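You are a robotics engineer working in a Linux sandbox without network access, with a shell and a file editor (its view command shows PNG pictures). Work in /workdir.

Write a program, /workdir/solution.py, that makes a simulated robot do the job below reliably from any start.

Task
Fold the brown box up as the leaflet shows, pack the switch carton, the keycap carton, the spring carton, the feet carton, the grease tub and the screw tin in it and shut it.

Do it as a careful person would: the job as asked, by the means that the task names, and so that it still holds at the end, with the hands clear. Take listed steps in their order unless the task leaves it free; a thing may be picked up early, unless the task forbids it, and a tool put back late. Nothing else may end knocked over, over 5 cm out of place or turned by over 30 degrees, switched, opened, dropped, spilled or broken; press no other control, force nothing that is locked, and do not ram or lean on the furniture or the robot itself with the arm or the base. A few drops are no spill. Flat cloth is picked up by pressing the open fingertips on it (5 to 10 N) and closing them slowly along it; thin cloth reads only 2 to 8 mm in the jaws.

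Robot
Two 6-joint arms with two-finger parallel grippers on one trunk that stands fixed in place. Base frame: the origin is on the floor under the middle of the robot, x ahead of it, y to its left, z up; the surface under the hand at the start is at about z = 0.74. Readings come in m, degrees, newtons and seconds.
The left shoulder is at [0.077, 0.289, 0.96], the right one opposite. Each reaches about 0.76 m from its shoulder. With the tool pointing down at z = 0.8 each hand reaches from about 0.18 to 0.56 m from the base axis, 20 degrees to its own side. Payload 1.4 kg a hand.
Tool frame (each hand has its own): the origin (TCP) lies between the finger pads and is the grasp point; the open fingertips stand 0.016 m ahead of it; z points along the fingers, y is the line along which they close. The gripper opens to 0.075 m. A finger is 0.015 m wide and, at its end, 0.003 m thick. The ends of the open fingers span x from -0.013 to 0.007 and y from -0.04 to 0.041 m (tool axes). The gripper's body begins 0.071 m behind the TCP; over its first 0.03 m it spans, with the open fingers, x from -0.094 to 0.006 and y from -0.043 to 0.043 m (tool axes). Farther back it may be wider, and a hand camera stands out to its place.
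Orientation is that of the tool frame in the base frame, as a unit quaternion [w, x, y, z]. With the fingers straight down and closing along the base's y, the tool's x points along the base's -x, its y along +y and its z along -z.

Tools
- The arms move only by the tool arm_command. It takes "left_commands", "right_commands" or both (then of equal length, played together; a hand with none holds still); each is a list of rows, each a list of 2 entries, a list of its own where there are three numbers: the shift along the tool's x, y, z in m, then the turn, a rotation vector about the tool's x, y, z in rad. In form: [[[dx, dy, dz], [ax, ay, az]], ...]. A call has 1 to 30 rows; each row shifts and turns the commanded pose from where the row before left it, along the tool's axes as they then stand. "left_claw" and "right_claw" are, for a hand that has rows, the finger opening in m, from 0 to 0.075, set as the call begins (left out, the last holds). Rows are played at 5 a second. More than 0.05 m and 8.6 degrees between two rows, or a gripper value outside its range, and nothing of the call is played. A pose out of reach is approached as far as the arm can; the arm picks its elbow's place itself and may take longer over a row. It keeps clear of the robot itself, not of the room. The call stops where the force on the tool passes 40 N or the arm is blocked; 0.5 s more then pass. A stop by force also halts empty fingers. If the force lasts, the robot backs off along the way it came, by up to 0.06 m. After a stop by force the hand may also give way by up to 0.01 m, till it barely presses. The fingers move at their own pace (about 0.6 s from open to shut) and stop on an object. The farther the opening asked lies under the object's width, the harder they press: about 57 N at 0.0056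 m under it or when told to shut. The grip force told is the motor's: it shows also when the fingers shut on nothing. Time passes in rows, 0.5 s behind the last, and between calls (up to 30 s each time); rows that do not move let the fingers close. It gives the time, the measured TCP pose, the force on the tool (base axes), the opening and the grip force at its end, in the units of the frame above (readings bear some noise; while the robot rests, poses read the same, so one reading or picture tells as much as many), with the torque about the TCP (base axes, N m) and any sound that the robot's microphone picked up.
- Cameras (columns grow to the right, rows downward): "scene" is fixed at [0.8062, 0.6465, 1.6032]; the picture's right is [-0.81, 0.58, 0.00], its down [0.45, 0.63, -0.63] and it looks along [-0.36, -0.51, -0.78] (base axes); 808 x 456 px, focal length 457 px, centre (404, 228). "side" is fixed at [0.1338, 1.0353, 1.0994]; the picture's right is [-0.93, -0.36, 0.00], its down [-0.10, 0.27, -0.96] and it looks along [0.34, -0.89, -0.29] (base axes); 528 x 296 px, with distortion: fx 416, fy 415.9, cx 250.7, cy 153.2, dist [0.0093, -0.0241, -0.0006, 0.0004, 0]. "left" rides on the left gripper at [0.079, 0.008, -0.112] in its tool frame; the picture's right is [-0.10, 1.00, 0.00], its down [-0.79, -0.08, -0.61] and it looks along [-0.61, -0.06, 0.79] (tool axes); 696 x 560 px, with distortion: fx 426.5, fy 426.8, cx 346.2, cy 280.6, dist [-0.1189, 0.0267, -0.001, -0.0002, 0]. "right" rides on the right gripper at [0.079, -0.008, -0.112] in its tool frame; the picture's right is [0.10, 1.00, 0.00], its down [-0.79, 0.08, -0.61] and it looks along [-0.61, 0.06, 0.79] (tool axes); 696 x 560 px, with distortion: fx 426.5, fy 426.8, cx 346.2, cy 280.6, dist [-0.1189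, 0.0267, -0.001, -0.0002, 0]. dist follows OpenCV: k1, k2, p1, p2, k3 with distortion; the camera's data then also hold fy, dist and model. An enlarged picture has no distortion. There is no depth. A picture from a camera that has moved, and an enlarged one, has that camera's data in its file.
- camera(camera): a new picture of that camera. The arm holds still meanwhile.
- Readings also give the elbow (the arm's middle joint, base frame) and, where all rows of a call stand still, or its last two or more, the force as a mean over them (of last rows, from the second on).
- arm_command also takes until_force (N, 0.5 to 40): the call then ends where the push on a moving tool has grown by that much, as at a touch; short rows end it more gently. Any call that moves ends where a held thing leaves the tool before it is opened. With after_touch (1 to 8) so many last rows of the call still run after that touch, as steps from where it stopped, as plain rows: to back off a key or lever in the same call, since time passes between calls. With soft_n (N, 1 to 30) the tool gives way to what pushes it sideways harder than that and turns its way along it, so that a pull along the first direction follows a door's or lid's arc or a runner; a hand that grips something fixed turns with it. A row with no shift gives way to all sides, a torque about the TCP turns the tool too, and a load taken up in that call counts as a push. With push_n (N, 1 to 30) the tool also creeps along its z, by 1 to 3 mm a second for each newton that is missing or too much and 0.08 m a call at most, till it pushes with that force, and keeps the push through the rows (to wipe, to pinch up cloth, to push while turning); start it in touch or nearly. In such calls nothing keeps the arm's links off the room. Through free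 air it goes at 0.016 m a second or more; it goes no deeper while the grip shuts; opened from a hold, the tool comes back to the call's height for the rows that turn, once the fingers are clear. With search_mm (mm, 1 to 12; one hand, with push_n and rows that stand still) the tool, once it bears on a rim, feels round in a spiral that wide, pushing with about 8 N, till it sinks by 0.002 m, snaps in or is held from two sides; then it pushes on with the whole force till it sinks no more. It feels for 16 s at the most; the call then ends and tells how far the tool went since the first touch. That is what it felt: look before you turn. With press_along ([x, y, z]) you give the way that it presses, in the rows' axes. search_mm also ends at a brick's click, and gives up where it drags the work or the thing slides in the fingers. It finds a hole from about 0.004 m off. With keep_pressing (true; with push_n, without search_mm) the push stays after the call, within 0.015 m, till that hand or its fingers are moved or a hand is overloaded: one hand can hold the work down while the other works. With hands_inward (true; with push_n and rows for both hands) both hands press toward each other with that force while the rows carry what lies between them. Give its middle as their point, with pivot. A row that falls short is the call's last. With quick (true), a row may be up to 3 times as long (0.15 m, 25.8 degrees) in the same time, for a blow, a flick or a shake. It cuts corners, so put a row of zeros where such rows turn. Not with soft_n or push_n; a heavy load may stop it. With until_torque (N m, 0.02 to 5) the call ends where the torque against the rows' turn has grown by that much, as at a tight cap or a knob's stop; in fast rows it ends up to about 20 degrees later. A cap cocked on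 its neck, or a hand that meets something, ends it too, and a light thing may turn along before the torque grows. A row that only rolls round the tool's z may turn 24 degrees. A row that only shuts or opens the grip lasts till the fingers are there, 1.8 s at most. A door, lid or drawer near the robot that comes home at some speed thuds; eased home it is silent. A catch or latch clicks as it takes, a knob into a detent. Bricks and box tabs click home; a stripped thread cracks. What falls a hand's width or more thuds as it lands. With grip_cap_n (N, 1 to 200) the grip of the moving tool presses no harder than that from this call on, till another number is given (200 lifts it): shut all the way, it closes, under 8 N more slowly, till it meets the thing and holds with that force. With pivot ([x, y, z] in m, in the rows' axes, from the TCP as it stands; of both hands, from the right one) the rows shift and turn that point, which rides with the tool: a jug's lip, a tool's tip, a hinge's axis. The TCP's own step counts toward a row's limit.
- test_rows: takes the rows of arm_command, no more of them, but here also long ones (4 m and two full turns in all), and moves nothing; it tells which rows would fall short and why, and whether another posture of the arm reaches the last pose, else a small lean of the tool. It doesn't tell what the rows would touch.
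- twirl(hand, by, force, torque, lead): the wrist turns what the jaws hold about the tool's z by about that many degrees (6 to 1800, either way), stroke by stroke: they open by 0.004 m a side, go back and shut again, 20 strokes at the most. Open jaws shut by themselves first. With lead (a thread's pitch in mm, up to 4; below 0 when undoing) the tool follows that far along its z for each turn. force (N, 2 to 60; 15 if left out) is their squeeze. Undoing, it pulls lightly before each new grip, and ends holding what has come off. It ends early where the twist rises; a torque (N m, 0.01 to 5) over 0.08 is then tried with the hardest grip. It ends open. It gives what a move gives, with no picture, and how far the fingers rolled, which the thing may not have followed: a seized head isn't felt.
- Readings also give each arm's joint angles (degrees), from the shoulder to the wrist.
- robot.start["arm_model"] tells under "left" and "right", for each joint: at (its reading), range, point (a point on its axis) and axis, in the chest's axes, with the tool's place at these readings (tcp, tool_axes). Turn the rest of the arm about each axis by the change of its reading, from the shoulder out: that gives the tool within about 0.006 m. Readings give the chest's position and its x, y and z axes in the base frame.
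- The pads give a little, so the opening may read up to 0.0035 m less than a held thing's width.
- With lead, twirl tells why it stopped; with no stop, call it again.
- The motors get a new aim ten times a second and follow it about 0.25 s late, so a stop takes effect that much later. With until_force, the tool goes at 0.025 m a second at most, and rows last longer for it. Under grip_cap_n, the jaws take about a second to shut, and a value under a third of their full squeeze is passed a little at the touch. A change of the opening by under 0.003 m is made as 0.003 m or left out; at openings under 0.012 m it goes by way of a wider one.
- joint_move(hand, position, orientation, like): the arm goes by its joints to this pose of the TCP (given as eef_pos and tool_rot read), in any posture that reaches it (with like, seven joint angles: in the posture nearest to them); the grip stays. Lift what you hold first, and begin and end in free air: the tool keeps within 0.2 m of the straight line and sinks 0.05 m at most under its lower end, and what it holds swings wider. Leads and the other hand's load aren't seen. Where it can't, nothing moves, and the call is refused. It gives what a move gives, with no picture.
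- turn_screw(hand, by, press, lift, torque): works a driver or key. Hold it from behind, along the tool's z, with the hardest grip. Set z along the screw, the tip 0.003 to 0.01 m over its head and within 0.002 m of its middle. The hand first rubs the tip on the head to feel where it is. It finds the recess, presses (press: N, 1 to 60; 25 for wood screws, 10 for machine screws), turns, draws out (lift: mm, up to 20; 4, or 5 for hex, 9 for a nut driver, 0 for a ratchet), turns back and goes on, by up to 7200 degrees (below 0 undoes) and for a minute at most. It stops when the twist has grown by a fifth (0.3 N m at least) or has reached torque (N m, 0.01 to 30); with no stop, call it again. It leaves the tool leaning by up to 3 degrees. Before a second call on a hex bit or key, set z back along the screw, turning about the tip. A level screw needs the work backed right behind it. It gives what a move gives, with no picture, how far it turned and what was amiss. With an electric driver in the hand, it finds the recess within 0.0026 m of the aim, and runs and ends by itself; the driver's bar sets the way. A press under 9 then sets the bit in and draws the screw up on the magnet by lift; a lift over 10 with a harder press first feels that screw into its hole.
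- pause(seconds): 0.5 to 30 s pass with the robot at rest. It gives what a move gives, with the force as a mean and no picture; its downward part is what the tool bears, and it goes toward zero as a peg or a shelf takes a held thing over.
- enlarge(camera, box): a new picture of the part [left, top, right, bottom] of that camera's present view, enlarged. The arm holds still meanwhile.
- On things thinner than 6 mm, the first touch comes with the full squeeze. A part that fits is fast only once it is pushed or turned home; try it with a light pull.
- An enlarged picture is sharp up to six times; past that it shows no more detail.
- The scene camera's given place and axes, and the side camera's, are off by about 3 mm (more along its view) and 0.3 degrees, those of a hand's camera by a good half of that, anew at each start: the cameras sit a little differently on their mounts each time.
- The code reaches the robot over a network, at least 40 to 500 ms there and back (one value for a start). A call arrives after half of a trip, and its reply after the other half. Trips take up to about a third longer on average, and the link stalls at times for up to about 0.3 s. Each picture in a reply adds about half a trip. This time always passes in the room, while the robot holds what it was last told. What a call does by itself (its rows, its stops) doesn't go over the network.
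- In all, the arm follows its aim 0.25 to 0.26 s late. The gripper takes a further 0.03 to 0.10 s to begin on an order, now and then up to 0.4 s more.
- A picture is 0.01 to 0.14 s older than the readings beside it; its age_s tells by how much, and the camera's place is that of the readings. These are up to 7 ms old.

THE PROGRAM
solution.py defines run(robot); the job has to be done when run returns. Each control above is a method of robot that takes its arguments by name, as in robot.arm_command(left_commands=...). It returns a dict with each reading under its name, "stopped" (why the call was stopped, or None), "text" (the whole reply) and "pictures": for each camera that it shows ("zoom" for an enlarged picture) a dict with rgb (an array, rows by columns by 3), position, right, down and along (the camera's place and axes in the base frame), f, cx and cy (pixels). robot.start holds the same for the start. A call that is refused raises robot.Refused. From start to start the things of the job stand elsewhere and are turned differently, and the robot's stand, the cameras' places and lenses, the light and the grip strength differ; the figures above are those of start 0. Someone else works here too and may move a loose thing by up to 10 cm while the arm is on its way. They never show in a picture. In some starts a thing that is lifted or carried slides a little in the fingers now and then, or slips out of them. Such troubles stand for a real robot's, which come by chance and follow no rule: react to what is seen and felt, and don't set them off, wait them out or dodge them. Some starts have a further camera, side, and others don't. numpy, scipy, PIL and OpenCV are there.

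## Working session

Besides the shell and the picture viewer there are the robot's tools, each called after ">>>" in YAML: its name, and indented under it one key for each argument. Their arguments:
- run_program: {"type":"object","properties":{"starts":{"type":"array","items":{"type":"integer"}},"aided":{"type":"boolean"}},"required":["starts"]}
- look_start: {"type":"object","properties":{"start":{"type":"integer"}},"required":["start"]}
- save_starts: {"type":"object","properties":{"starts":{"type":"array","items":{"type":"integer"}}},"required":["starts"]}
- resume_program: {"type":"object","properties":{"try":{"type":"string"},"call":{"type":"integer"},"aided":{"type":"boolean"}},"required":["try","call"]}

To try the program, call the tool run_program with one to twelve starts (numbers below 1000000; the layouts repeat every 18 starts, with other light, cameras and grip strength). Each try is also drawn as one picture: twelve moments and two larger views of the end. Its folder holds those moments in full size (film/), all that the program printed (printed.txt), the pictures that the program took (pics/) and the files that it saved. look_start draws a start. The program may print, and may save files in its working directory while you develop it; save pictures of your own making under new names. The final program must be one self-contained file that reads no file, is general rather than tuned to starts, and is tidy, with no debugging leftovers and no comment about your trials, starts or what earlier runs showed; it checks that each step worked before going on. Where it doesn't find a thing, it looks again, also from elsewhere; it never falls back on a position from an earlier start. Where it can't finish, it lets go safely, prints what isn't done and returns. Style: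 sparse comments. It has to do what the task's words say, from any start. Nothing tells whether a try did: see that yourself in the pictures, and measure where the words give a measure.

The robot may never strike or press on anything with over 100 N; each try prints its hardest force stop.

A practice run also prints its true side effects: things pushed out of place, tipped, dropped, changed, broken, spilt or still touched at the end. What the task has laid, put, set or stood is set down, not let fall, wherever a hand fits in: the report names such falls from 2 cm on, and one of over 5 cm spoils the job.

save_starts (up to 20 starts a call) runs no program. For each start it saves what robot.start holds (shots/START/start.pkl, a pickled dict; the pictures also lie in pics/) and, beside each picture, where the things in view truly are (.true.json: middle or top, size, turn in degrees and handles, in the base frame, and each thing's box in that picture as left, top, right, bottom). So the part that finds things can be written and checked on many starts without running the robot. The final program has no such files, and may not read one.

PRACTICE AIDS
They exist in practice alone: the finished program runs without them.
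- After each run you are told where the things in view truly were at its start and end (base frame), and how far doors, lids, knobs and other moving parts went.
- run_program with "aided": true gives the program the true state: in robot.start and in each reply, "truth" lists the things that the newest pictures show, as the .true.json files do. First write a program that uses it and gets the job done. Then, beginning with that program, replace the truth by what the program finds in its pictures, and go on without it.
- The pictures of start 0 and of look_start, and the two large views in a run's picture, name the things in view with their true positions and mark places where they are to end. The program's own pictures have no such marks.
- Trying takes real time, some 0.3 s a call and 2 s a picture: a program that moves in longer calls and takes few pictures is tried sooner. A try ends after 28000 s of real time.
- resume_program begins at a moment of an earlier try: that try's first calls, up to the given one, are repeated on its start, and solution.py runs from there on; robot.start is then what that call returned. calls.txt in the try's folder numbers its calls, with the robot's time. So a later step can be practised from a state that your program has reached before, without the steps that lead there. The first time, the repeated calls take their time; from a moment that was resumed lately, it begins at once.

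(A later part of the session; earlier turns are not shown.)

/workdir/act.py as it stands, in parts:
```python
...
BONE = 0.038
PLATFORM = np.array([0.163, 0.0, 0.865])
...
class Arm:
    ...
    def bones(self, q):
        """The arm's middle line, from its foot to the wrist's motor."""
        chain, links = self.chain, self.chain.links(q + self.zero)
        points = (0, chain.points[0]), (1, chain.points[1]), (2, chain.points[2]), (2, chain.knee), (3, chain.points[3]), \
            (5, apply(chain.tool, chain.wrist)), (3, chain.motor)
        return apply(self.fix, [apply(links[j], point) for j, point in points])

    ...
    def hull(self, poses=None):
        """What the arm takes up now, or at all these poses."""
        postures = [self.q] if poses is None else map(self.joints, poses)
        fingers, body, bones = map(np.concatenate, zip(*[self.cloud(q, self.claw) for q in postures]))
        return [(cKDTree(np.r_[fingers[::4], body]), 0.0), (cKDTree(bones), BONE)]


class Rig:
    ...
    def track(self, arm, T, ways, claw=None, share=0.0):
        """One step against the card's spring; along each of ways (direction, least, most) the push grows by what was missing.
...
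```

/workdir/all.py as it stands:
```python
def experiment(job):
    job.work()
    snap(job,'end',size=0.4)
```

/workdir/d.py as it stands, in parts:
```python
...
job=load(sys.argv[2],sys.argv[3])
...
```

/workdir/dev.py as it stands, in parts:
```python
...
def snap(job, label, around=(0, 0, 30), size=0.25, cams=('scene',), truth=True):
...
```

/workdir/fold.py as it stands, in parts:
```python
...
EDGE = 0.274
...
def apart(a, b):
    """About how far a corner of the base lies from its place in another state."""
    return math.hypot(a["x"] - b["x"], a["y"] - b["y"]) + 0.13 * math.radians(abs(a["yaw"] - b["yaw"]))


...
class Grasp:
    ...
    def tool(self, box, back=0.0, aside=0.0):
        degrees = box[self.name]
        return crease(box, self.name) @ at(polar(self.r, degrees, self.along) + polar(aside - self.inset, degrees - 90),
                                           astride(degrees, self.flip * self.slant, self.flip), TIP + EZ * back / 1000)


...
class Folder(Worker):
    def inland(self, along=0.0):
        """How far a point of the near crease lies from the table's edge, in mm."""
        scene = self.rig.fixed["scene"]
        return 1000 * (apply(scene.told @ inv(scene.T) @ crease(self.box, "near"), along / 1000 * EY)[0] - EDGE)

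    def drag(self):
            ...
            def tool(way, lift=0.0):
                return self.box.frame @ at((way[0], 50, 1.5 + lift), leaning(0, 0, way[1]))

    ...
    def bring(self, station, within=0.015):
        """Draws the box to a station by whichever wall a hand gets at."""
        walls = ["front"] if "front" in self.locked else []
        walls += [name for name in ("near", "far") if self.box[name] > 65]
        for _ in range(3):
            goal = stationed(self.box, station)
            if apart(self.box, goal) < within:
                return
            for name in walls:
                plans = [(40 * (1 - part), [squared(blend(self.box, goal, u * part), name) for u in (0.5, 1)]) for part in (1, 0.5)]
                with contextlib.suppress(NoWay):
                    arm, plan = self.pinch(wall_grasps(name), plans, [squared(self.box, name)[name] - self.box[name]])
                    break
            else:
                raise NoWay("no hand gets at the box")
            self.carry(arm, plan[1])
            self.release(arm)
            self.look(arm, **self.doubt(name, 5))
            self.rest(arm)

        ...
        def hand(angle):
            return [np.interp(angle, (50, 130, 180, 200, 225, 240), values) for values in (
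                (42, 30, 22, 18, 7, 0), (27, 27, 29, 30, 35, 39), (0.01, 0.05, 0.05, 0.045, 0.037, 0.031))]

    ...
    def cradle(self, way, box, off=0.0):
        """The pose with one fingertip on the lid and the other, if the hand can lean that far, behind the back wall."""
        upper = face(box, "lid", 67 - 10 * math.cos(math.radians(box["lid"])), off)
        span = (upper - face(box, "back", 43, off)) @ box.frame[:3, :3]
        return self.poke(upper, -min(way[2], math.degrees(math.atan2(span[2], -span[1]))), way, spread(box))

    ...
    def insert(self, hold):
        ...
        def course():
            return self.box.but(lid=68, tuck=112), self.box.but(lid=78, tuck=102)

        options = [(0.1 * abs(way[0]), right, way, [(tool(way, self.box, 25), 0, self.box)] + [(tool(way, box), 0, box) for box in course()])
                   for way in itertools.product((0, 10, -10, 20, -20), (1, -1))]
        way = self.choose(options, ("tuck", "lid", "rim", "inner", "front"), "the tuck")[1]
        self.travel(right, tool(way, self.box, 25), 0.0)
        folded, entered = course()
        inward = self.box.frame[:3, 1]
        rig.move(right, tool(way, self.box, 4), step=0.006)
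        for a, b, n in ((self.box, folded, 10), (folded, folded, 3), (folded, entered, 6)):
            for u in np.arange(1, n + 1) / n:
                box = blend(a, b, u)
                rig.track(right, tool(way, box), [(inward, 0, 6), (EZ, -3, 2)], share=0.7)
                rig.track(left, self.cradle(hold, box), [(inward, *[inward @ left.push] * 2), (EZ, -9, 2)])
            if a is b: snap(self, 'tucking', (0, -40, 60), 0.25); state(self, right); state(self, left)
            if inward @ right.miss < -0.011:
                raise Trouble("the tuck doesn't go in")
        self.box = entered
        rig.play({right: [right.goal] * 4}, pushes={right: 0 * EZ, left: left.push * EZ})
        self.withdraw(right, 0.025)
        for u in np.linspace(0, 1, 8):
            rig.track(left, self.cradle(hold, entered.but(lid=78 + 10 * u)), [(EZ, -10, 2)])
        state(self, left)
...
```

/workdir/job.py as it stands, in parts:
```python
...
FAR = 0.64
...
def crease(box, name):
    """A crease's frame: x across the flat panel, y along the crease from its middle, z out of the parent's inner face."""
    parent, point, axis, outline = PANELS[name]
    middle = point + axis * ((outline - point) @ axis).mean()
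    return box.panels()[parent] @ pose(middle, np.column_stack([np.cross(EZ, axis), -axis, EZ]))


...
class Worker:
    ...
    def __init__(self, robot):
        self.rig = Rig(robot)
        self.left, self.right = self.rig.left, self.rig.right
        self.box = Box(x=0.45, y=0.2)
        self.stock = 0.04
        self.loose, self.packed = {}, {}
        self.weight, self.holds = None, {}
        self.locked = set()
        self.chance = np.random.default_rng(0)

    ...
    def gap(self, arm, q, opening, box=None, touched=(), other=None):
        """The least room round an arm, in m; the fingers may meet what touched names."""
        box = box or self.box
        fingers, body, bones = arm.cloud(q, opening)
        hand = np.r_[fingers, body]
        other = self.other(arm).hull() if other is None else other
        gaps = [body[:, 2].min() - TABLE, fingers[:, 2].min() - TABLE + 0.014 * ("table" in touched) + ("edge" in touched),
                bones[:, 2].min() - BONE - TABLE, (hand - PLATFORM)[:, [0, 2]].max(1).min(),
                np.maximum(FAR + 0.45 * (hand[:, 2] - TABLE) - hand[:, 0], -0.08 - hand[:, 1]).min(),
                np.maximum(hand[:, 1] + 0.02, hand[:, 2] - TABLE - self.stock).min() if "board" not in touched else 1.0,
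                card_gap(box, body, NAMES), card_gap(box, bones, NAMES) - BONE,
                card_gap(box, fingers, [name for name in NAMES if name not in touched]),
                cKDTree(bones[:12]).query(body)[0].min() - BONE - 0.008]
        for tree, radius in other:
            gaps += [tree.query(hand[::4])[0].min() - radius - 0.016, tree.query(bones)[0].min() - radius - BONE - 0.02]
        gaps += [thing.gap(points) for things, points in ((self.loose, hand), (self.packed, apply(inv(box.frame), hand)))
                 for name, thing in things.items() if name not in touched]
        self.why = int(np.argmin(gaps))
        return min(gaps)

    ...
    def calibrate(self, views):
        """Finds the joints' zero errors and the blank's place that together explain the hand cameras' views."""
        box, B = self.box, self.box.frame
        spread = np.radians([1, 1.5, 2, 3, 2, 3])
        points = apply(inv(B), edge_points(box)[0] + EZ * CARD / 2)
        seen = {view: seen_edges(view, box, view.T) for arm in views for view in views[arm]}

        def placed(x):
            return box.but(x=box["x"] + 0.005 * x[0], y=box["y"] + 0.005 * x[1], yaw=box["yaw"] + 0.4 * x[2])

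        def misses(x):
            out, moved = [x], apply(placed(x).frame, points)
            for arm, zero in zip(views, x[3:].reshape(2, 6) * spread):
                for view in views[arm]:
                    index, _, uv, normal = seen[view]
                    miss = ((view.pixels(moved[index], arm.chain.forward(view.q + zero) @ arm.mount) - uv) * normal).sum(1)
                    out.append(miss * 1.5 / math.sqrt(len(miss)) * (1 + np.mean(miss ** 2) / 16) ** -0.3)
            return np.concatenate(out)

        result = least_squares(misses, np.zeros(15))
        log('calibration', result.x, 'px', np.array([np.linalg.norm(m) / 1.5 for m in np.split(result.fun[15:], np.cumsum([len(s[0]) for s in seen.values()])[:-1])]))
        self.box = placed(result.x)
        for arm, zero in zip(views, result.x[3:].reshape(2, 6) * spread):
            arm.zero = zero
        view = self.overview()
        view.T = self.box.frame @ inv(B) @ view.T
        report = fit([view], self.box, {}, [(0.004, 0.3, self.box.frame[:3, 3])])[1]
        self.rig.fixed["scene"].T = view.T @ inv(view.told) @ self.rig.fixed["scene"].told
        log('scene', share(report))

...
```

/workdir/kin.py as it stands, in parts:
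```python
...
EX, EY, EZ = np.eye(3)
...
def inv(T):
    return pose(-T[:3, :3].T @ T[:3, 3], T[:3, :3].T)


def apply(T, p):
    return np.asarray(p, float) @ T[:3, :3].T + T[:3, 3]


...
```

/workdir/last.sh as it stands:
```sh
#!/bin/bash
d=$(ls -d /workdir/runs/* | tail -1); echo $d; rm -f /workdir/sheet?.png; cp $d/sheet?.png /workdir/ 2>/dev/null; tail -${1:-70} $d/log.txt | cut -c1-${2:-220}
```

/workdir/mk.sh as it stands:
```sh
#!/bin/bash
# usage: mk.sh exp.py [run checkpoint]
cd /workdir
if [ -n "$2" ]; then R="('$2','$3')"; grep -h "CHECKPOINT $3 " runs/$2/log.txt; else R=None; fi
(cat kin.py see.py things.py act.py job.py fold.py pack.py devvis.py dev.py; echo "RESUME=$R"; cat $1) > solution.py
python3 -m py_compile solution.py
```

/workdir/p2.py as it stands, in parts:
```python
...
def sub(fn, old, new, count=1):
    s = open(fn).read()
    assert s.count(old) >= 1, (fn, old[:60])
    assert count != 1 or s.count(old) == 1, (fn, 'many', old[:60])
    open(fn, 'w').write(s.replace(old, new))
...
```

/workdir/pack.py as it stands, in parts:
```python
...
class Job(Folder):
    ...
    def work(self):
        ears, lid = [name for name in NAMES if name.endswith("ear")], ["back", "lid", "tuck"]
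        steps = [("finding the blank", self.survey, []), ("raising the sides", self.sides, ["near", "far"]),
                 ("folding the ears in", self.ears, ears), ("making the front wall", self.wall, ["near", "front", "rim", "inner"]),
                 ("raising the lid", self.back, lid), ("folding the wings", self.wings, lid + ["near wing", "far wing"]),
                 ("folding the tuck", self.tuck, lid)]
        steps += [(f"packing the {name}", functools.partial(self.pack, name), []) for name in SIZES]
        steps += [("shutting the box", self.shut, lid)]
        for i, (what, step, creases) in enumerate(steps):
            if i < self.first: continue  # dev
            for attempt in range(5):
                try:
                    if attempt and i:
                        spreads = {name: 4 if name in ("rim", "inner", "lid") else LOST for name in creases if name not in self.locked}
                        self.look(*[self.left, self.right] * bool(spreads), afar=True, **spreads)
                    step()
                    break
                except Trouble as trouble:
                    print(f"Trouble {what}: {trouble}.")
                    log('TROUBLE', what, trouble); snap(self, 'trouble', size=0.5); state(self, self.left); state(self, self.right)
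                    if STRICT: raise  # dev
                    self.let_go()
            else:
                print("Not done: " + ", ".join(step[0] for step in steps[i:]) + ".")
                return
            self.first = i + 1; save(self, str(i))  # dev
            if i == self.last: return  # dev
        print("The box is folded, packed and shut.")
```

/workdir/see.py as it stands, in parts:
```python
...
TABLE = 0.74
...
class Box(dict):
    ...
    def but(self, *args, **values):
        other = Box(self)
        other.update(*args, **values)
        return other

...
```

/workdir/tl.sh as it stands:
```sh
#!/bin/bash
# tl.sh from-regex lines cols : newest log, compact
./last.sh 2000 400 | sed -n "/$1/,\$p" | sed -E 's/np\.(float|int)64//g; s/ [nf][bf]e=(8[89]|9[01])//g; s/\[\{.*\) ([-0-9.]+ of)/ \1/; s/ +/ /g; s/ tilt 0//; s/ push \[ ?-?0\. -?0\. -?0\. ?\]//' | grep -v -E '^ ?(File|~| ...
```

View /workdir/tmp.png

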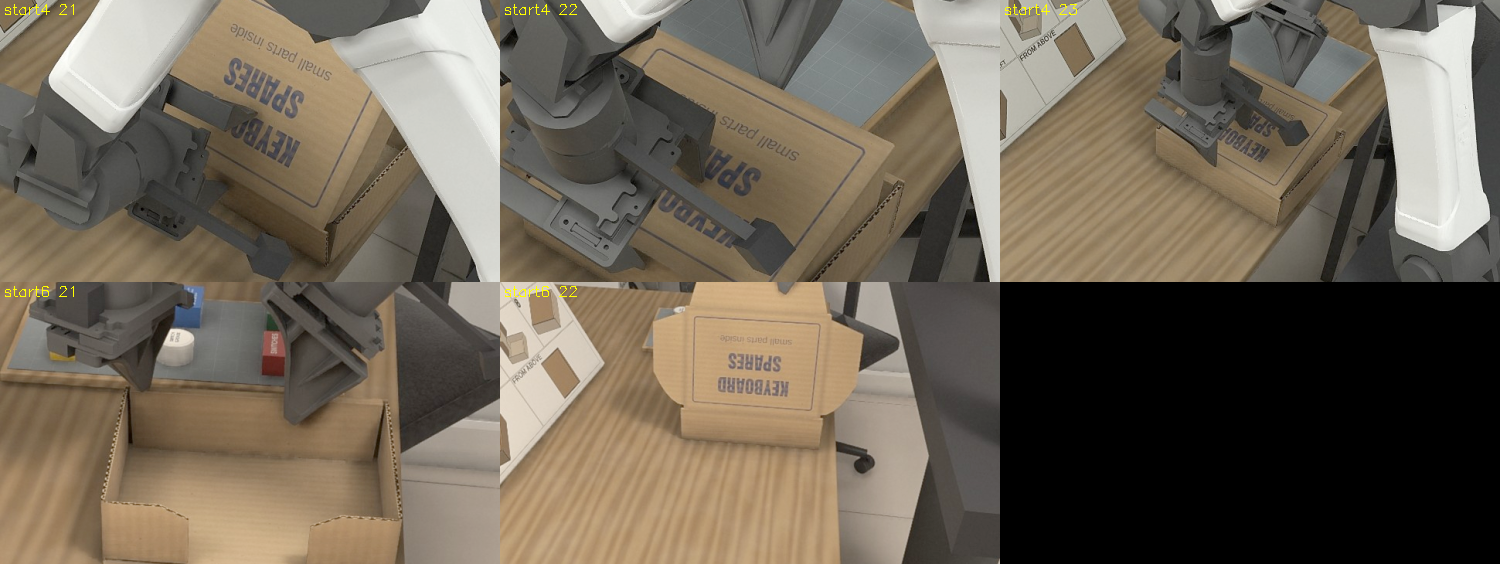

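```bash
cd /workdir && cat p2.py && sed -n 57,148p act.py && sed -n 180,322p act.py
```

```text
import re
def sub(fn, old, new, count=1):
    s = open(fn).read()
    assert s.count(old) >= 1, (fn, old[:60])
    assert count != 1 or s.count(old) == 1, (fn, 'many', old[:60])
    open(fn, 'w').write(s.replace(old, new))
def redef(fn, name, new):
    s = open(fn).read()
    m = re.search(rf'^( *)def {name}\(', s, re.M); ind = m[1]
    e = re.search(rf'\n\n(?=\n|{ind}(def |@))', s[m.start():]) 
    end = m.start() + e.start() if e else len(s.rstrip('\n'))
    open(fn, 'w').write(s[:m.start()] + new.strip('\n') + s[end:])
class Arm:
    """One arm: what it reads, what it was told, and how its true pose differs from both."""

    def __init__(self, name, start):
        self.name = name
        self.chain = Chain(start["arm_model"][name], pose(start["chest position"], np.array(start["chest axes"]).T))
        self.zero = np.zeros(6)
        self.fix = np.eye(4)
        self.claw = OPEN
        self.adrift = False
        self.load = np.zeros((0, 3))
        self.update(start)
        self.mount = inv(self.chain.forward(self.q)) @ View(start["pictures"][name]).told
        self.restart()

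    def update(self, reply):
        told = pose(reply[self.name + "_eef_pos"], from_quat(reply[self.name + "_tool_rot"]))
        self.q = self.chain.solve(told, np.radians(reply[self.name + "_joint angles"])[[0, 1, 3, 4, 5, 6]])
        self.opening = reply[self.name + "_opening"]
        self.force = np.array(reply[self.name + "_contact_force"])

    def restart(self, q=None):
        self.want = (self.q if q is None else q).copy()
        self.lead = np.zeros(6)
        self.push, self.contact = np.zeros(3), TIP
        self.told = self.chain.forward(self.want)

    def true(self, q):
        return self.fix @ self.chain.forward(q + self.zero)

    @property
    def now(self):
        return self.true(self.q)

    @property
    def goal(self):
        return self.true(self.want)

    @property
    def miss(self):
        """Where the touching point is, seen from its goal."""
        return apply(self.now, self.contact) - apply(self.goal, self.contact)

    def joints(self, T):
        return self.chain.guess(inv(self.fix) @ T) - self.zero

    def room(self, q):
        """Degrees left to the nearest joint limit."""
        low, high = self.chain.limits.T
        return math.degrees(min((q - low).min(), (high - q).min(), (q[2] + self.zero[2] - 0.5) / 2))

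    def plan(self, path):
        """The joints for each pose of a path, which may also hold joints."""
        out = []
        for T in path:
            if T.ndim == 1:
                out.append(T)
                continue
            q = self.joints(T)
            if self.room(q) < 0.5:
                raise Trouble(f"the {self.name} hand can't reach {np.round(T[:3, 3], 3)}")
            out.append(self.chain.solve(inv(self.fix) @ T, q + self.zero) - self.zero)
        return out

    def lag(self):
        """How far each joint trails its aim; the shoulder's friction grows with the reach."""
        wrist = apply(self.chain.links(self.want)[3], self.chain.points[3])
        reach = np.linalg.norm((wrist - self.chain.points[0])[:2])
        return np.radians([0.22, np.interp(reach, [0.22, 0.48], [0.35, 1.05]), 0.5, 0.4, 0.38, 0.42])

    def aim(self):
        """The pose to command: the wanted joints, led by their lag and bent by the wanted push."""
        T, J = self.chain.jacobian(self.want + self.zero)
        torque = J.T @ np.r_[self.push, np.cross(T[:3, :3] @ self.contact, self.push)]
        T = self.chain.forward(np.clip(self.want + self.lead + torque / STIFFNESS, *(self.chain.limits + [0.01, -0.01]).T))
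        clear = apply(T, BODY) - PLATFORM
        return shifted(T, -EX * min(0, 0.003 + clear[clear[:, 2] < 0, 0].min(initial=0)))

    def give(self, way):
        """How far the touching point gives for each newton along a way."""
        T, J = self.chain.jacobian(self.want + self.zero)
        J = J[:3] + np.cross(J[3:].T, T[:3, :3] @ self.contact).T
        return J / STIFFNESS @ J.T @ way

    def missing(self, way):
        """The push along a way that would make up for how far the touching point trails its goal."""
        return -way @ self.miss / (way @ self.give(way))

    def bow(self):
        """How far the aim lies from the wanted pose."""
        return np.linalg.norm(self.aim()[:3, 3] - self.chain.forward(self.want)[:3, 3])

class Rig:
    """Moves both arms by true poses and takes pictures."""

    def __init__(self, robot):
        self.robot = robot
        self.arms = {name: Arm(name, robot.start) for name in OTHER}
        self.left, self.right = self.arms["left"], self.arms["right"]
        self.fixed = {name: View(picture) for name, picture in robot.start["pictures"].items() if name not in OTHER}
        self.reply, self.clicks = None, 0

    def call(self, control, **arguments):
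        try:
            reply = getattr(self.robot, control)(**arguments)
        except self.robot.Refused as refusal:
            for arm in self.arms.values():
                arm.restart()
                arm.adrift = True
            raise Trouble(f"a call was refused: {refusal}") from refusal
        if "left_eef_pos" in reply:
            self.reply = reply
            self.clicks += sum(line.count("click") for line in reply["text"].splitlines() if line.startswith("heard"))
            for arm in self.arms.values():
                arm.update(reply)
        return reply

    def send(self, aims, claws, **options):
        """Plays commanded poses, a list for each moving arm."""
        for arm, claw in claws.items():
            arm.claw = claw
        arguments = {arm.name + "_claw": float(claw) for arm, claw in claws.items()}
        aims = list(zip(*[[(arm, T) for T in poses] for arm, poses in aims.items()]))
        while aims:
            rows, reached = {arm: [] for arm, _ in aims[0]}, []
            while aims and len(reached) < 30:
                n = max(len(line(arm.told, T, 0.048, 8.3)) for arm, T in aims[0])
                reached.append([(arm, between(arm.told, T, 1 / n)) for arm, T in aims[0]])
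                for arm, T in reached[-1]:
                    d, arm.told = inv(arm.told) @ T, T
                    rows[arm].append([d[:3, 3].tolist(), rotvec(d[:3, :3]).tolist()])
                del aims[:n == 1]
            reply = self.call("arm_command", **{arm.name + "_commands": rows[arm] for arm in rows}, **arguments, **options)
            arguments = {}
            short = [max(float(m) / 0.012, float(degrees) / 6) for m, degrees in re.findall(SHORTFALL, reply["text"])]
            parted = re.search(PARTING, reply["stopped"] or "")
            # Open jaws that only lean on the card may lose touch with it for a moment.
            harmless = parted and self.arms[parted[2]].claw > 0
            for arm in rows:
                arm.adrift |= bool(reply["stopped"] or short)
                if harmless:
                    arm.told = arm.chain.forward(arm.q)
                elif reply["stopped"] or max(short, default=0) > 1:
                    arm.restart()
            if harmless:
                aims = reached[min(int(parted[1]), len(reached)) - 1:] + aims
            elif reply["stopped"] or max(short, default=0) > 1:
                raise Trouble(f"a move was stopped: {reply['stopped'] or 'out of reach'}")

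    def play(self, paths, claws=None, pushes=None, **options):
        """Follows a list of true poses with each arm in paths, a pose a row.

        pushes gives an arm's force on the work: one to ramp to, or one for each row."""
        claws, pushes = claws or {}, pushes or {}
        plans = {arm: arm.plan(path) for arm, path in paths.items()}
        plans.update({arm: [arm.want] for arm in list(claws) + list(pushes) if arm not in plans})
        n = max(map(len, plans.values()))
        for arm, plan in plans.items():
            push = np.array(pushes.get(arm, arm.push), float)
            push = list(np.linspace(arm.push, push, len(plan) + 1)[1:] if push.ndim == 1 else push)
            plans[arm] = list(zip(plan + plan[-1:] * (n - len(plan)), push + push[-1:] * (n - len(push))))
        aims = {arm: [] for arm in plans}
        for i in range(n):
            for arm, plan in plans.items():
                aims[arm].append(arm.advance(*plan[i]))
            # A long call whose aim lies far beyond the touch would count as a blocked arm.
            if i == n - 1 or any(len(aims[arm]) > 1 and arm.bow() > 0.048 for arm in plans):
                self.send(aims, claws, **options)
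                aims, claws = {arm: [] for arm in plans}, {}

    def move(self, arm, *goals, step=0.03, degrees=7.0, claw=None, push=None, **options):
        path = [arm.goal]
        for T in goals:
            path += line(path[-1], T, step, degrees)
        self.play({arm: path[1:]}, {} if claw is None else {arm: claw}, {} if push is None else {arm: push}, **options)

    def press(self, arm, push, rows=2):
        self.play({arm: [arm.goal] * rows}, pushes={arm: push})

    def track(self, arm, T, ways, claw=None, share=0.0):
        """One step against the card's spring; along each of ways (direction, least, most) the push grows by what was missing.

        The other hand pushes back with a share of that."""
        push = sum(way * np.clip(way @ arm.push + 0.6 * arm.missing(way), least, most) for way, least, most in ways)
        other, pushes = self.arms[OTHER[arm.name]], {arm: push}
        if share:
            pushes[other] = np.r_[-share * push[:2], other.push[2]]
        self.play({arm: [T]}, {} if claw is None else {arm: claw}, pushes)

    def grip(self, arm, claw, rows=3, **options):
        self.send({arm: [arm.told] * rows}, {arm: claw}, **options)

    def settle(self, arm, within=0.0008, tries=4):
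        """In free air: works off what the joints' friction has left."""
        for _ in range(tries):
            if np.linalg.norm(arm.miss) < within:
                break
            miss = arm.want - arm.q
            way = np.sign(miss) * (np.abs(miss) > 0.001)
            held = (arm.lead + miss) * way
            arm.lead = np.where(way == 0, arm.lead, way * np.maximum(held, 0.6 * arm.lag()))
            self.send({arm: [arm.aim()] * 2}, {})

    def swing(self, arm, T):
        """By the joints, through free air; also tells the arm its aim afresh."""
        q = arm.plan([T])[0]
        aim = arm.chain.forward(q)
        self.call("joint_move", hand=arm.name, position=aim[:3, 3].tolist(), orientation=to_quat(aim[:3, :3]),
                  like=np.degrees(np.insert(q, 2, 0)).tolist())
        arm.restart(q)
        arm.adrift = False

    def picture(self, name, around=None, size=None):
        """A new view; of a fixed camera enlarged to size (m) round a point, if given."""
        if name in self.arms:
            arm = self.arms[name]
            view = View(self.call("camera", camera=name)["pictures"][name], arm.now @ arm.mount)
            view.q = arm.q
            view.hide([apply(arm.now, part) for part in hand_solids(arm.opening, 0.002)])
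            other = self.arms[OTHER[name]]
            view.hide(other.solids(other.q))
            return view
        whole = self.fixed[name]
        if around is None:
            view = View(self.call("camera", camera=name)["pictures"][name], whole.T)
        else:
            half = 0.5 * size * whole.f[0] / np.linalg.norm(around - whole.T[:3, 3]) * whole.size / whole.size[1]
            half = np.minimum(half, whole.size / 2 - 1)
            middle = np.clip(whole.pixels(around), half, whole.size - half)
            reply = self.call("enlarge", camera=name, box=[int(v) for v in np.r_[middle - half, middle + half]])
            view = View(reply["pictures"]["zoom"])
            view.T = whole.T @ inv(whole.told) @ view.told
        for arm in self.arms.values():
            view.hide(arm.solids(arm.q))
        return view
```

```bash
cd /workdir && cat > ed.py <<'EOF'
from p2 import *
sub('job.py', "        self.stock = 0.04\n", "        self.offset, self.stock, self.troubled = np.zeros(3), 0.04, False\n")
sub('job.py', """        other = self.other(arm).hull() if other is None else other
        gaps = [body[:, 2].min() - TABLE, fingers[:, 2].min() - TABLE + 0.014 * ("table" in touched) + ("edge" in touched),
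                bones[:, 2].min() - BONE - TABLE, (hand - PLATFORM)[:, [0, 2]].max(1).min(),
                np.maximum(FAR + 0.45 * (hand[:, 2] - TABLE) - hand[:, 0], -0.08 - hand[:, 1]).min(),
                np.maximum(hand[:, 1] + 0.02, hand[:, 2] - TABLE - self.stock).min() if "board" not in touched else 1.0,
""", """        x, y, z = (hand + self.offset).T
        other = self.other(arm).hull() if other is None else other
        gaps = [body[:, 2].min() - TABLE, fingers[:, 2].min() - TABLE + 0.014 * ("table" in touched) + ("edge" in touched),
                bones[:, 2].min() - BONE - TABLE, np.maximum(x - PLATFORM[0], z - PLATFORM[2]).min(),
                np.maximum(FAR + 0.45 * (z - TABLE) - x, -0.08 - y).min(),
                np.maximum(y + 0.02, z - TABLE - self.stock).min() if "board" not in touched else 1.0,
""")
sub('job.py', "        self.box = placed(result.x)\n", "        self.box = placed(result.x)\n        self.offset = (B - self.box.frame)[:3, 3]\n")
sub('fold.py', """        scene = self.rig.fixed["scene"]
        return 1000 * (apply(scene.told @ inv(scene.T) @ crease(self.box, "near"), along / 1000 * EY)[0] - EDGE)
""", """        return 1000 * ((apply(crease(self.box, "near"), along / 1000 * EY) + self.offset)[0] - EDGE)
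""")
sub('fold.py', "            if apart(self.box, goal) < within:\n", "            if apart(self.box, goal) < (0.011 if self.troubled else within):\n")
sub('pack.py', """            for attempt in range(5):
                try:
""", """            for attempt in range(5):
                self.troubled = attempt > 0
                try:
""")
sub('fold.py', "self.box.but(lid=68, tuck=112), self.box.but(lid=78, tuck=102)", "self.box.but(lid=68, tuck=121), self.box.but(lid=78, tuck=108)")
sub('fold.py', """                rig.track(right, tool(way, box), [(inward, 0, 6), (EZ, -3, 2)], share=0.7)
                rig.track(left, self.cradle(hold, box), [(inward, *[inward @ left.push] * 2), (EZ, -9, 2)])
""", """                rig.track(right, tool(way, box), [(inward, 0, 6), (EZ, -3, 2)])
                rig.track(left, self.cradle(hold, box), [(inward, -7, -0.9 * inward @ right.push), (EZ, -9, 2)])
""")
sub('fold.py', "((self.box, folded, 10), (folded, folded, 3)", "((self.box, folded, 12), (folded, folded, 3)")
EOF
python3 ed.py && cat d.py && cat > e90.py <<'EOF'
def experiment(job):
    job.offset = np.array([0.018, 0, 0])
    job.work()
    snap(job,'end',size=0.4)
EOF
./mk.sh all.py 078_start4 12; grep -n "PLATFORM =\|^BOARD\|BOARD," *.py | grep -v solution | head
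```

```text
from dry import *
exec(open(sys.argv[1]).read())
job=load(sys.argv[2],sys.argv[3])
try: experiment(job)
except Trouble as e: print('TROUBLE',e)
CHECKPOINT 12 call 703
act.py:24:PLATFORM = np.array([0.163, 0.0, 0.865])
things.py:9:BOARD = 0.012
```

>>> resume_program:
  try: "078_start4"
  call: 703
  aided: true

```text
start 4: the program ran to its end; ended at 1627 s after 118 calls; force stops 0; side effects: none; picture: runs/079_start4/film.png
truly, at the start (base frame, m): brown box middle [0.457, 0.197, 0.741], turned -11.0 degrees; switch carton middle [0.389, -0.084, 0.762], turned -93.0 degrees; brown box inside top [0.457, 0.199, 0.743], turned -11.0 degrees; keycap carton middle [0.479, -0.169, 0.763], turned -93.0 degrees; spring carton middle [0.579, -0.095, 0.761], turned -93.0 degrees; feet carton middle [0.384, -0.164, 0.761], turned -93.0 degrees; grease tub middle [0.484, -0.089, 0.762], turned -93.0 degrees; screw tin middle [0.574, -0.175, 0.761], turned -93.0 degrees; brown box left front ear middle [0.311, 0.115, 0.741], turned to -0.0 degrees (shut 90.0, open 0.0); brown box left side middle [0.331, 0.221, 0.741], turned to 0.0 degrees (shut 90.0, open 0.0); brown box front wall middle [0.437, 0.091, 0.741], turned to -0.0 degrees (shut 90.0, open 0.0); brown box wall top middle [0.431, 0.061, 0.741], turned to -0.0 degrees (shut 90.0, open 0.0); brown box inner wall middle [0.426, 0.032, 0.741], turned to -0.0 degrees (shut 90.0, open 0.0); brown box left back ear middle [0.351, 0.326, 0.741], turned to 0.0 degrees (shut 90.0, open 0.0); brown box back wall middle [0.477, 0.303, 0.741], turned to -0.0 degrees (shut 90.0, open 0.0); brown box right front ear middle [0.563, 0.068, 0.741], turned to -0.0 degrees (shut 90.0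, open 0.0)
truly, at the end (base frame, m): brown box middle [0.38, 0.11, 0.741], turned -2.0 degrees; switch carton middle [0.426, 0.143, 0.753], turned -92.0 degrees; brown box inside top [0.38, 0.112, 0.743], turned -2.0 degrees; keycap carton middle [0.331, 0.139, 0.754], turned 178.0 degrees; spring carton middle [0.385, 0.151, 0.752], turned -92.0 degrees; feet carton middle [0.324, 0.093, 0.752], turned -92.0 degrees; grease tub middle [0.429, 0.092, 0.753], turned -96.0 degrees; screw tin middle [0.376, 0.094, 0.752], turned -171.0 degrees; spare parts board middle [0.481, -0.129, 0.746], turned -93.0 degrees; brown box wall top middle [0.378, 0.032, 0.795], turned to 87.8 degrees (shut 90.0, open 0.0); brown box left front ear middle [0.305, 0.034, 0.768], turned to 89.6 degrees (shut 90.0, open 0.0); brown box front wall middle [0.378, 0.029, 0.768], turned to 89.5 degrees (shut 90.0, open 0.0); brown box inner wall middle [0.378, 0.036, 0.769], turned to 91.4 degrees (shut 90.0, open 0.0); brown box lid flap middle [0.378, 0.04, 0.767], turned to 85.7 degrees (shut 90.0, open 0.0); brown box right front ear middle [0.45, 0.03, 0.768], turned to 89.6 degrees (shut 90.0, open 0.0); brown box lid middle [0.381, 0.117, 0.792], turned to 94.1 degrees (shut 90.0, open 0.0)
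truly, parts that move: brown box left front ear turns from 90 (shut) to 0 (open) degrees: -0 at the start, -18.2 to 150.1 on the way, 89.6 at the end; brown box left side turns from 90 (shut) to 0 (open) degrees: 0 at the start, 0 to 144.2 on the way, 89.1 at the end; brown box front wall turns from 90 (shut) to 0 (open) degrees: -0 at the start, -0.6 to 91 on the way, 89.5 at the end; brown box wall top turns from 90 (shut) to 0 (open) degrees: -0 at the start, -0.2 to 96.2 on the way, 87.8 at the end; brown box inner wall turns from 90 (shut) to 0 (open) degrees: -0 at the start, -0 to 110.3 on the way, 91.4 at the end; brown box left back ear turns from 90 (shut) to 0 (open) degrees: 0 at the start, -18.5 to 151.3 on the way, 91.9 at the end; brown box back wall turns from 90 (shut) to 0 (open) degrees: -0 at the start, -1.3 to 90.5 on the way, 88 at the end; brown box right front ear turns from 90 (shut) to 0 (open) degrees: -0 at the start, -17.2 to 151.4 on the way, 89.6 at the end
The box is folded, packed and shut.
```

```bash
cd /workdir && ./tl.sh . 30 200
```

```text
/workdir/runs/079_start4
choose the foot of the box right (0, 1, 40) 4.9 of 15
look 706 0.39/21 0.65/75 [0.5 0.4 0.3] err -0.9 -10.1 -1.6 rim=82/88 inner=98/91
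choose the lid's back left (-10, 1, 66) -5.5 of 11
[0] lower 23 | x 0.3790 y 0.1045 yaw -2.9 z 0.741 front=90 inner=91 rim=88 back=80 lid=46
 left tip [ 1.8 67.4 73.8] lag [ 1.8 -0. 0.5] push [ 0. -2.2 -0.6] F [ 0.9 3.5 -0.3] open 68.0 grip 0.0
choose the tuck right (0, 1) -7.5 of 5
[1] tucking | x 0.3804 y 0.1092 yaw -1.7 z 0.741 tuck=104 rim=88 back=86 lid=76 inner=91 front=90
 right tip [ 3.4 -60. 83.5] lag [ 3.4 -2.2 0. ] push [ 0. 5.3 -0.1] F [-0.8 -8.7 1.8] open 0.0 grip 0.0
 left tip [ 1.8 54.6 61.3] lag [1.8 1.9 0.4] push [-0. -4.8 -3.7] F [-0.5 6.3 2.2] open 68.1 grip 1.3
 left tip [ 1.1 52.9 49.8] lag [ 1.1 4.7 -0.3] push [ 0. 0. -3.] F [-1.9 1.7 3.1] open 67.9 grip 0.1
look 820 0.59/89 err 3.7 -11.6 -0.7 rim=82/88 inner=98/91 back=88/? lid=91/94 tuck=90/86
CHECKPOINT 13 call 820
[2] end | x 0.3803 y 0.1101 yaw -1.7 z 0.741 rim=88 front=90 inner=91 tuck=86 lid=94
```

```bash
cd /workdir && ./mk.sh all.py
```

```text
(no output)
```

>>> run_program:
  starts: [5,8,9,10]
  aided: true

```text
start 5: the program ran to its end; ended at 1817 s after 919 calls; force stops 0; side effects: none; picture: runs/080_start5/film.png
truly, at the start (base frame, m): brown box middle [0.419, 0.167, 0.741], turned 6.0 degrees; switch carton middle [0.38, -0.085, 0.762], turned -90.0 degrees; brown box inside top [0.419, 0.168, 0.743], turned 6.0 degrees; keycap carton middle [0.475, -0.165, 0.763], turned -90.0 degrees; spring carton middle [0.57, -0.085, 0.761], turned -90.0 degrees; feet carton middle [0.38, -0.165, 0.761], turned -90.0 degrees; grease tub middle [0.475, -0.085, 0.762], turned -90.0 degrees; screw tin middle [0.57, -0.165, 0.761], turned -90.0 degrees; spare parts board middle [0.475, -0.125, 0.746], turned -90.0 degrees; brown box left front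 ear middle [0.303, 0.046, 0.741], turned to -0.0 degrees (shut 90.0, open 0.0); brown box left side middle [0.291, 0.153, 0.741], turned to -0.0 degrees (shut 90.0, open 0.0); brown box inner wall middle [0.437, 0.0, 0.741], turned to -0.0 degrees (shut 90.0, open 0.0); brown box wall top middle [0.434, 0.029, 0.741], turned to -0.0 degrees (shut 90.0, open 0.0); brown box front wall middle [0.431, 0.059, 0.741], turned to -0.0 degrees (shut 90.0, open 0.0); brown box left back ear middle [0.28, 0.26, 0.741], turned to 0.0 degrees (shut 90.0, open 0.0); brown box back wall middle [0.407, 0.274, 0.741], turned to -0.0 degrees (shut 90.0, open 0.0)
truly, at the end (base frame, m): brown box middle [0.402, 0.095, 0.741], turned -5.0 degrees; switch carton middle [0.445, 0.118, 0.753], turned -94.0 degrees; brown box inside top [0.402, 0.096, 0.743], turned -5.0 degrees; keycap carton middle [0.35, 0.13, 0.754], turned 175.0 degrees; spring carton middle [0.396, 0.134, 0.752], turned -94.0 degrees; feet carton middle [0.347, 0.076, 0.752], turned 176.0 degrees; grease tub middle [0.447, 0.067, 0.753], turned -4.0 degrees; screw tin middle [0.397, 0.078, 0.752], turned -96.0 degrees; spare parts board middle [0.475, -0.125, 0.746], turned -90.0 degrees; brown box wall top middle [0.396, 0.016, 0.795], turned to 87.0 degrees (shut 90.0, open 0.0); brown box left front ear middle [0.323, 0.023, 0.768], turned to 89.6 degrees (shut 90.0, open 0.0); brown box front wall middle [0.395, 0.013, 0.768], turned to 89.5 degrees (shut 90.0, open 0.0); brown box lid flap middle [0.396, 0.024, 0.776], turned to 90.7 degrees (shut 90.0, open 0.0); brown box inner wall middle [0.396, 0.02, 0.769], turned to 92.2 degrees (shut 90.0, open 0.0); brown box right front ear middle [0.468, 0.01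, 0.768], turned to 89.6 degrees (shut 90.0, open 0.0); brown box lid middle [0.403, 0.1, 0.797], turned to 89.2 degrees (shut 90.0, open 0.0)
truly, parts that move: brown box left front ear turns from 90 (shut) to 0 (open) degrees: -0 at the start, -27.7 to 151.1 on the way, 89.6 at the end; brown box left side turns from 90 (shut) to 0 (open) degrees: -0 at the start, -0 to 147.5 on the way, 89.1 at the end; brown box inner wall turns from 90 (shut) to 0 (open) degrees: -0 at the start, -0 to 110.6 on the way, 92.2 at the end; brown box wall top turns from 90 (shut) to 0 (open) degrees: -0 at the start, -0.3 to 98.5 on the way, 87 at the end; brown box front wall turns from 90 (shut) to 0 (open) degrees: -0 at the start, -3.3 to 90.5 on the way, 89.5 at the end; brown box left back ear turns from 90 (shut) to 0 (open) degrees: 0 at the start, -27.8 to 151.5 on the way, 89.7 at the end; brown box back wall turns from 90 (shut) to 0 (open) degrees: -0 at the start, -1 to 90.5 on the way, 89.3 at the end; brown box left lid wing turns from 90 (shut) to 0 (open) degrees: 0 at the start, 0 to 147 on the way, 87.9 at the end
Trouble folding the wings: the left hand can't reach [0.239 0.263 0.928].
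Trouble packing the screw tin: the screw tin was missed.
The box is folded, packed and shut.

start 8: the program ran to its end; ended at 1256 s after 522 calls; force stops 0; side effects: none; picture: runs/080_start8/film.png
truly, at the start (base frame, m): brown box middle [0.481, 0.198, 0.741], turned 18.0 degrees; switch carton middle [0.391, -0.085, 0.762], turned -86.0 degrees; brown box inside top [0.481, 0.2, 0.743], turned 18.0 degrees; keycap carton middle [0.491, -0.158, 0.763], turned -86.0 degrees; spring carton middle [0.581, -0.072, 0.761], turned -86.0 degrees; feet carton middle [0.397, -0.165, 0.761], turned -86.0 degrees; grease tub middle [0.486, -0.078, 0.762], turned -86.0 degrees; screw tin middle [0.586, -0.152, 0.761], turned -86.0 degrees; brown box left side middle [0.359, 0.159, 0.741], turned to 0.0 degrees (shut 90.0, open 0.0); brown box left front ear middle [0.393, 0.057, 0.741], turned to -0.0 degrees (shut 90.0, open 0.0); brown box left back ear middle [0.326, 0.261, 0.741], turned to 0.0 degrees (shut 90.0, open 0.0); brown box front wall middle [0.515, 0.095, 0.741], turned to -0.0 degrees (shut 90.0, open 0.0); brown box wall top middle [0.524, 0.067, 0.741], turned to -0.0 degrees (shut 90.0, open 0.0); brown box inner wall middle [0.533, 0.039, 0.741], turned to -0.0 degrees (shut 90.0, open 0.0); brown box back wall middle [0.448, 0.301, 0.741], turned to -0.0 degrees (shut 90.0, open 0.0); brown box left lid wing middle [0.303, 0.366, 0.741], turned to 0.0 degrees (shut 90.0, open 0.0)
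truly, at the end (base frame, m): brown box middle [0.404, 0.182, 0.742], turned -8.0 degrees; switch carton middle [0.391, -0.085, 0.762], turned -86.0 degrees; brown box inside top [0.404, 0.183, 0.743], turned -8.0 degrees; keycap carton middle [0.491, -0.158, 0.763], turned -86.0 degrees; spring carton middle [0.581, -0.072, 0.761], turned -86.0 degrees; feet carton middle [0.397, -0.165, 0.761], turned -86.0 degrees; grease tub middle [0.486, -0.078, 0.762], turned -86.0 degrees; screw tin middle [0.586, -0.152, 0.761], turned -86.0 degrees; spare parts board middle [0.489, -0.118, 0.746], turned -86.0 degrees; brown box inner wall middle [0.379, 0.016, 0.742], turned to -0.4 degrees (shut 90.0, open 0.0); brown box left lid wing middle [0.319, 0.411, 0.742], turned to 0.3 degrees (shut 90.0, open 0.0); brown box wall top middle [0.383, 0.045, 0.742], turned to -0.3 degrees (shut 90.0, open 0.0); brown box front wall middle [0.388, 0.075, 0.742], turned to 0.4 degrees (shut 90.0, open 0.0); brown box left front ear middle [0.32, 0.115, 0.769], turned to 89.1 degrees (shut 90.0, open 0.0); brown box right front ear middle [0.467, 0.093, 0.771], turned to 89.5 degrees (shut 90.0, open 0.0); brown box left back ear middle [0.343, 0.27, 0.769], turned to 89.1 degrees (shut 90.0, open 0.0)
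truly, parts that move: brown box left side turns from 90 (shut) to 0 (open) degrees: 0 at the start, 0 to 145.3 on the way, 87.3 at the end; brown box left front ear turns from 90 (shut) to 0 (open) degrees: -0 at the start, -21.2 to 151.6 on the way, 89.1 at the end; brown box left back ear turns from 90 (shut) to 0 (open) degrees: 0 at the start, -21.5 to 151.3 on the way, 89.1 at the end; brown box front wall turns from 90 (shut) to 0 (open) degrees: -0 at the start, -4.7 to 0.6 on the way, 0.4 at the end; brown box wall top turns from 90 (shut) to 0 (open) degrees: -0 at the start, -2.1 to 0.1 on the way, -0.3 at the end; brown box inner wall turns from 90 (shut) to 0 (open) degrees: -0 at the start, -1.6 to 0.6 on the way, -0.4 at the end; brown box back wall turns from 90 (shut) to 0 (open) degrees: -0 at the start, -0.8 to 12.4 on the way, -0 at the end; brown box left lid wing turns from 90 (shut) to 0 (open) degrees: 0 at the start, 0 to 0.6 on the way, 0.3 at the end
Trouble making the front wall: the right hand has no hold on the inner panel.
Trouble making the front wall: the right hand has no hold on the inner panel.
Trouble making the front wall: the right hand has no hold on the inner panel.
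Trouble making the front wall: the right hand has no hold on the inner panel.
Trouble making the front wall: the right hand has no hold on the inner panel.
Not done: making the front wall, raising the lid, folding the wings, folding the tuck, packing the switch carton, packing the keycap carton, packing the spring carton, packing the feet carton, packing the grease tub, packing the screw tin, shutting the box.

start 9: the program ran to its end; ended at 1615 s after 853 calls; force stops 0; side effects: none; picture: runs/080_start9/film.png
truly, at the start (base frame, m): brown box middle [0.442, 0.219, 0.741], turned 29.0 degrees; switch carton middle [0.405, -0.07, 0.762], turned -97.0 degrees; brown box inside top [0.441, 0.22, 0.743], turned 29.0 degrees; keycap carton middle [0.49, -0.16, 0.763], turned -97.0 degrees; spring carton middle [0.594, -0.091, 0.761], turned -97.0 degrees; feet carton middle [0.396, -0.149, 0.761], turned -97.0 degrees; grease tub middle [0.499, -0.081, 0.762], turned -97.0 degrees; screw tin middle [0.584, -0.171, 0.761], turned -97.0 degrees; brown box left side middle [0.331, 0.156, 0.741], turned to 0.0 degrees (shut 90.0, open 0.0); brown box left front ear middle [0.384, 0.062, 0.741], turned to -0.0 degrees (shut 90.0, open 0.0); brown box left back ear middle [0.278, 0.249, 0.741], turned to 0.0 degrees (shut 90.0, open 0.0); brown box front wall middle [0.495, 0.125, 0.741], turned to -0.0 degrees (shut 90.0, open 0.0); brown box back wall middle [0.389, 0.313, 0.741], turned to -0.0 degrees (shut 90.0, open 0.0); brown box wall top middle [0.51, 0.099, 0.741], turned to -0.0 degrees (shut 90.0, open 0.0); brown box inner wall middle [0.525, 0.073, 0.741], turned to -0.0 degrees (shut 90.0, open 0.0); brown box left lid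 wing middle [0.234, 0.348, 0.741], turned to 0.0 degrees (shut 90.0, open 0.0)
truly, at the end (base frame, m): brown box middle [0.394, 0.105, 0.741], turned -4.0 degrees; switch carton middle [0.439, 0.133, 0.753], turned -96.0 degrees; brown box inside top [0.394, 0.106, 0.743], turned -4.0 degrees; keycap carton middle [0.343, 0.136, 0.754], turned 176.0 degrees; spring carton middle [0.398, 0.142, 0.752], turned -94.0 degrees; feet carton middle [0.337, 0.085, 0.752], turned 175.0 degrees; grease tub middle [0.439, 0.078, 0.753], turned -11.0 degrees; screw tin middle [0.391, 0.088, 0.752], turned -116.0 degrees; spare parts board middle [0.495, -0.12, 0.746], turned -97.0 degrees; brown box wall top middle [0.388, 0.026, 0.795], turned to 86.2 degrees (shut 90.0, open 0.0); brown box left back ear middle [0.326, 0.187, 0.768], turned to 90.9 degrees (shut 90.0, open 0.0); brown box left front ear middle [0.316, 0.031, 0.768], turned to 89.6 degrees (shut 90.0, open 0.0); brown box front wall middle [0.388, 0.023, 0.768], turned to 89.5 degrees (shut 90.0, open 0.0); brown box inner wall middle [0.389, 0.03, 0.769], turned to 93.0 degrees (shut 90.0, open 0.0); brown box lid flap middle [0.389, 0.034, 0.771], turned to 88.7 degrees (shut 90.0, open 0.0); brown box back wall middle [0.399, 0.186, 0.768], turned to 89.3 degrees (shut 90.0, open 0.0)
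truly, parts that move: brown box left side turns from 90 (shut) to 0 (open) degrees: 0 at the start, 0 to 144.1 on the way, 89.1 at the end; brown box left front ear turns from 90 (shut) to 0 (open) degrees: -0 at the start, -18 to 151.9 on the way, 89.6 at the end; brown box left back ear turns from 90 (shut) to 0 (open) degrees: 0 at the start, -18.3 to 151.6 on the way, 90.9 at the end; brown box front wall turns from 90 (shut) to 0 (open) degrees: -0 at the start, -2.3 to 90.5 on the way, 89.5 at the end; brown box back wall turns from 90 (shut) to 0 (open) degrees: -0 at the start, -1.5 to 90.5 on the way, 89.3 at the end; brown box wall top turns from 90 (shut) to 0 (open) degrees: -0 at the start, -1.1 to 97.1 on the way, 86.2 at the end; brown box inner wall turns from 90 (shut) to 0 (open) degrees: -0 at the start, -0 to 113 on the way, 93 at the end; brown box left lid wing turns from 90 (shut) to 0 (open) degrees: 0 at the start, 0 to 148.4 on the way, 87.6 at the end
The box is folded, packed and shut.

start 10: the program ran to its end; ended at 1695 s after 838 calls; force stops 0; side effects: none; picture: runs/080_start10/film.png
truly, at the start (base frame, m): brown box middle [0.475, 0.222, 0.741], turned 22.0 degrees; switch carton middle [0.387, -0.063, 0.762], turned -102.0 degrees; brown box inside top [0.475, 0.223, 0.743], turned 22.0 degrees; keycap carton middle [0.464, -0.161, 0.763], turned -102.0 degrees; spring carton middle [0.573, -0.102, 0.761], turned -102.0 degrees; feet carton middle [0.371, -0.142, 0.761], turned -102.0 degrees; grease tub middle [0.48, -0.083, 0.762], turned -102.0 degrees; screw tin middle [0.557, -0.18, 0.761], turned -102.0 degrees; brown box left side middle [0.357, 0.173, 0.741], turned to 0.0 degrees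 (shut 90.0, open 0.0); brown box left front ear middle [0.398, 0.074, 0.741], turned to -0.0 degrees (shut 90.0, open 0.0); brown box left back ear middle [0.316, 0.272, 0.741], turned to 0.0 degrees (shut 90.0, open 0.0); spare parts board middle [0.472, -0.122, 0.746], turned -102.0 degrees; brown box front wall middle [0.517, 0.122, 0.741], turned to -0.0 degrees (shut 90.0, open 0.0); brown box back wall middle [0.434, 0.322, 0.741], turned to -0.0 degrees (shut 90.0, open 0.0); brown box wall top middle [0.528, 0.094, 0.741], turned to -0.0 degrees (shut 90.0, open 0.0); brown box left lid wing middle [0.285, 0.376, 0.741], turned to 0.0 degrees (shut 90.0, open 0.0)
truly, at the end (base frame, m): brown box middle [0.403, 0.106, 0.741], turned -3.0 degrees; switch carton middle [0.446, 0.135, 0.753], turned -92.0 degrees; brown box inside top [0.403, 0.108, 0.743], turned -3.0 degrees; keycap carton middle [0.355, 0.139, 0.754], turned 176.0 degrees; spring carton middle [0.405, 0.145, 0.752], turned -93.0 degrees; feet carton middle [0.348, 0.086, 0.752], turned 176.0 degrees; grease tub middle [0.451, 0.081, 0.753], turned -14.0 degrees; screw tin middle [0.402, 0.089, 0.752], turned -179.0 degrees; brown box left lid wing middle [0.309, 0.195, 0.857], turned to 87.9 degrees (shut 90.0, open 0.0); brown box lid middle [0.408, 0.211, 0.857], turned to 50.6 degrees (shut 90.0, open 0.0); brown box lid flap middle [0.406, 0.179, 0.942], turned to 54.1 degrees (shut 90.0, open 0.0); spare parts board middle [0.472, -0.122, 0.746], turned -102.0 degrees; brown box wall top middle [0.399, 0.028, 0.795], turned to 87.8 degrees (shut 90.0, open 0.0); brown box left back ear middle [0.334, 0.189, 0.768], turned to 88.7 degrees (shut 90.0, open 0.0); brown box left front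 ear middle [0.326, 0.032, 0.768], turned to 89.6 degrees (shut 90.0, open 0.0); brown box front wall middle [0.398, 0.025, 0.768], turned to 89.5 degrees (shut 90.0, open 0.0)
truly, parts that move: brown box left side turns from 90 (shut) to 0 (open) degrees: 0 at the start, 0 to 147.1 on the way, 89.1 at the end; brown box left front ear turns from 90 (shut) to 0 (open) degrees: -0 at the start, -26.4 to 151.2 on the way, 89.6 at the end; brown box left back ear turns from 90 (shut) to 0 (open) degrees: 0 at the start, -26.7 to 151.6 on the way, 88.7 at the end; brown box front wall turns from 90 (shut) to 0 (open) degrees: -0 at the start, -1.9 to 90.5 on the way, 89.5 at the end; brown box back wall turns from 90 (shut) to 0 (open) degrees: -0 at the start, -1.5 to 90.5 on the way, 87.4 at the end; brown box wall top turns from 90 (shut) to 0 (open) degrees: -0 at the start, -0.5 to 98.5 on the way, 87.8 at the end; brown box left lid wing turns from 90 (shut) to 0 (open) degrees: 0 at the start, 0 to 148.2 on the way, 87.9 at the end; brown box lid turns from 90 (shut) to 0 (open) degrees: 0 at the start, -0.6 to 86.6 on the way, 50.6 at the end
Trouble raising the sides: a move was stopped: stopped in row 8 (left hand): the held thing left the tool; the commanded pose is now the measured one.
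The box is folded, packed and shut.
```

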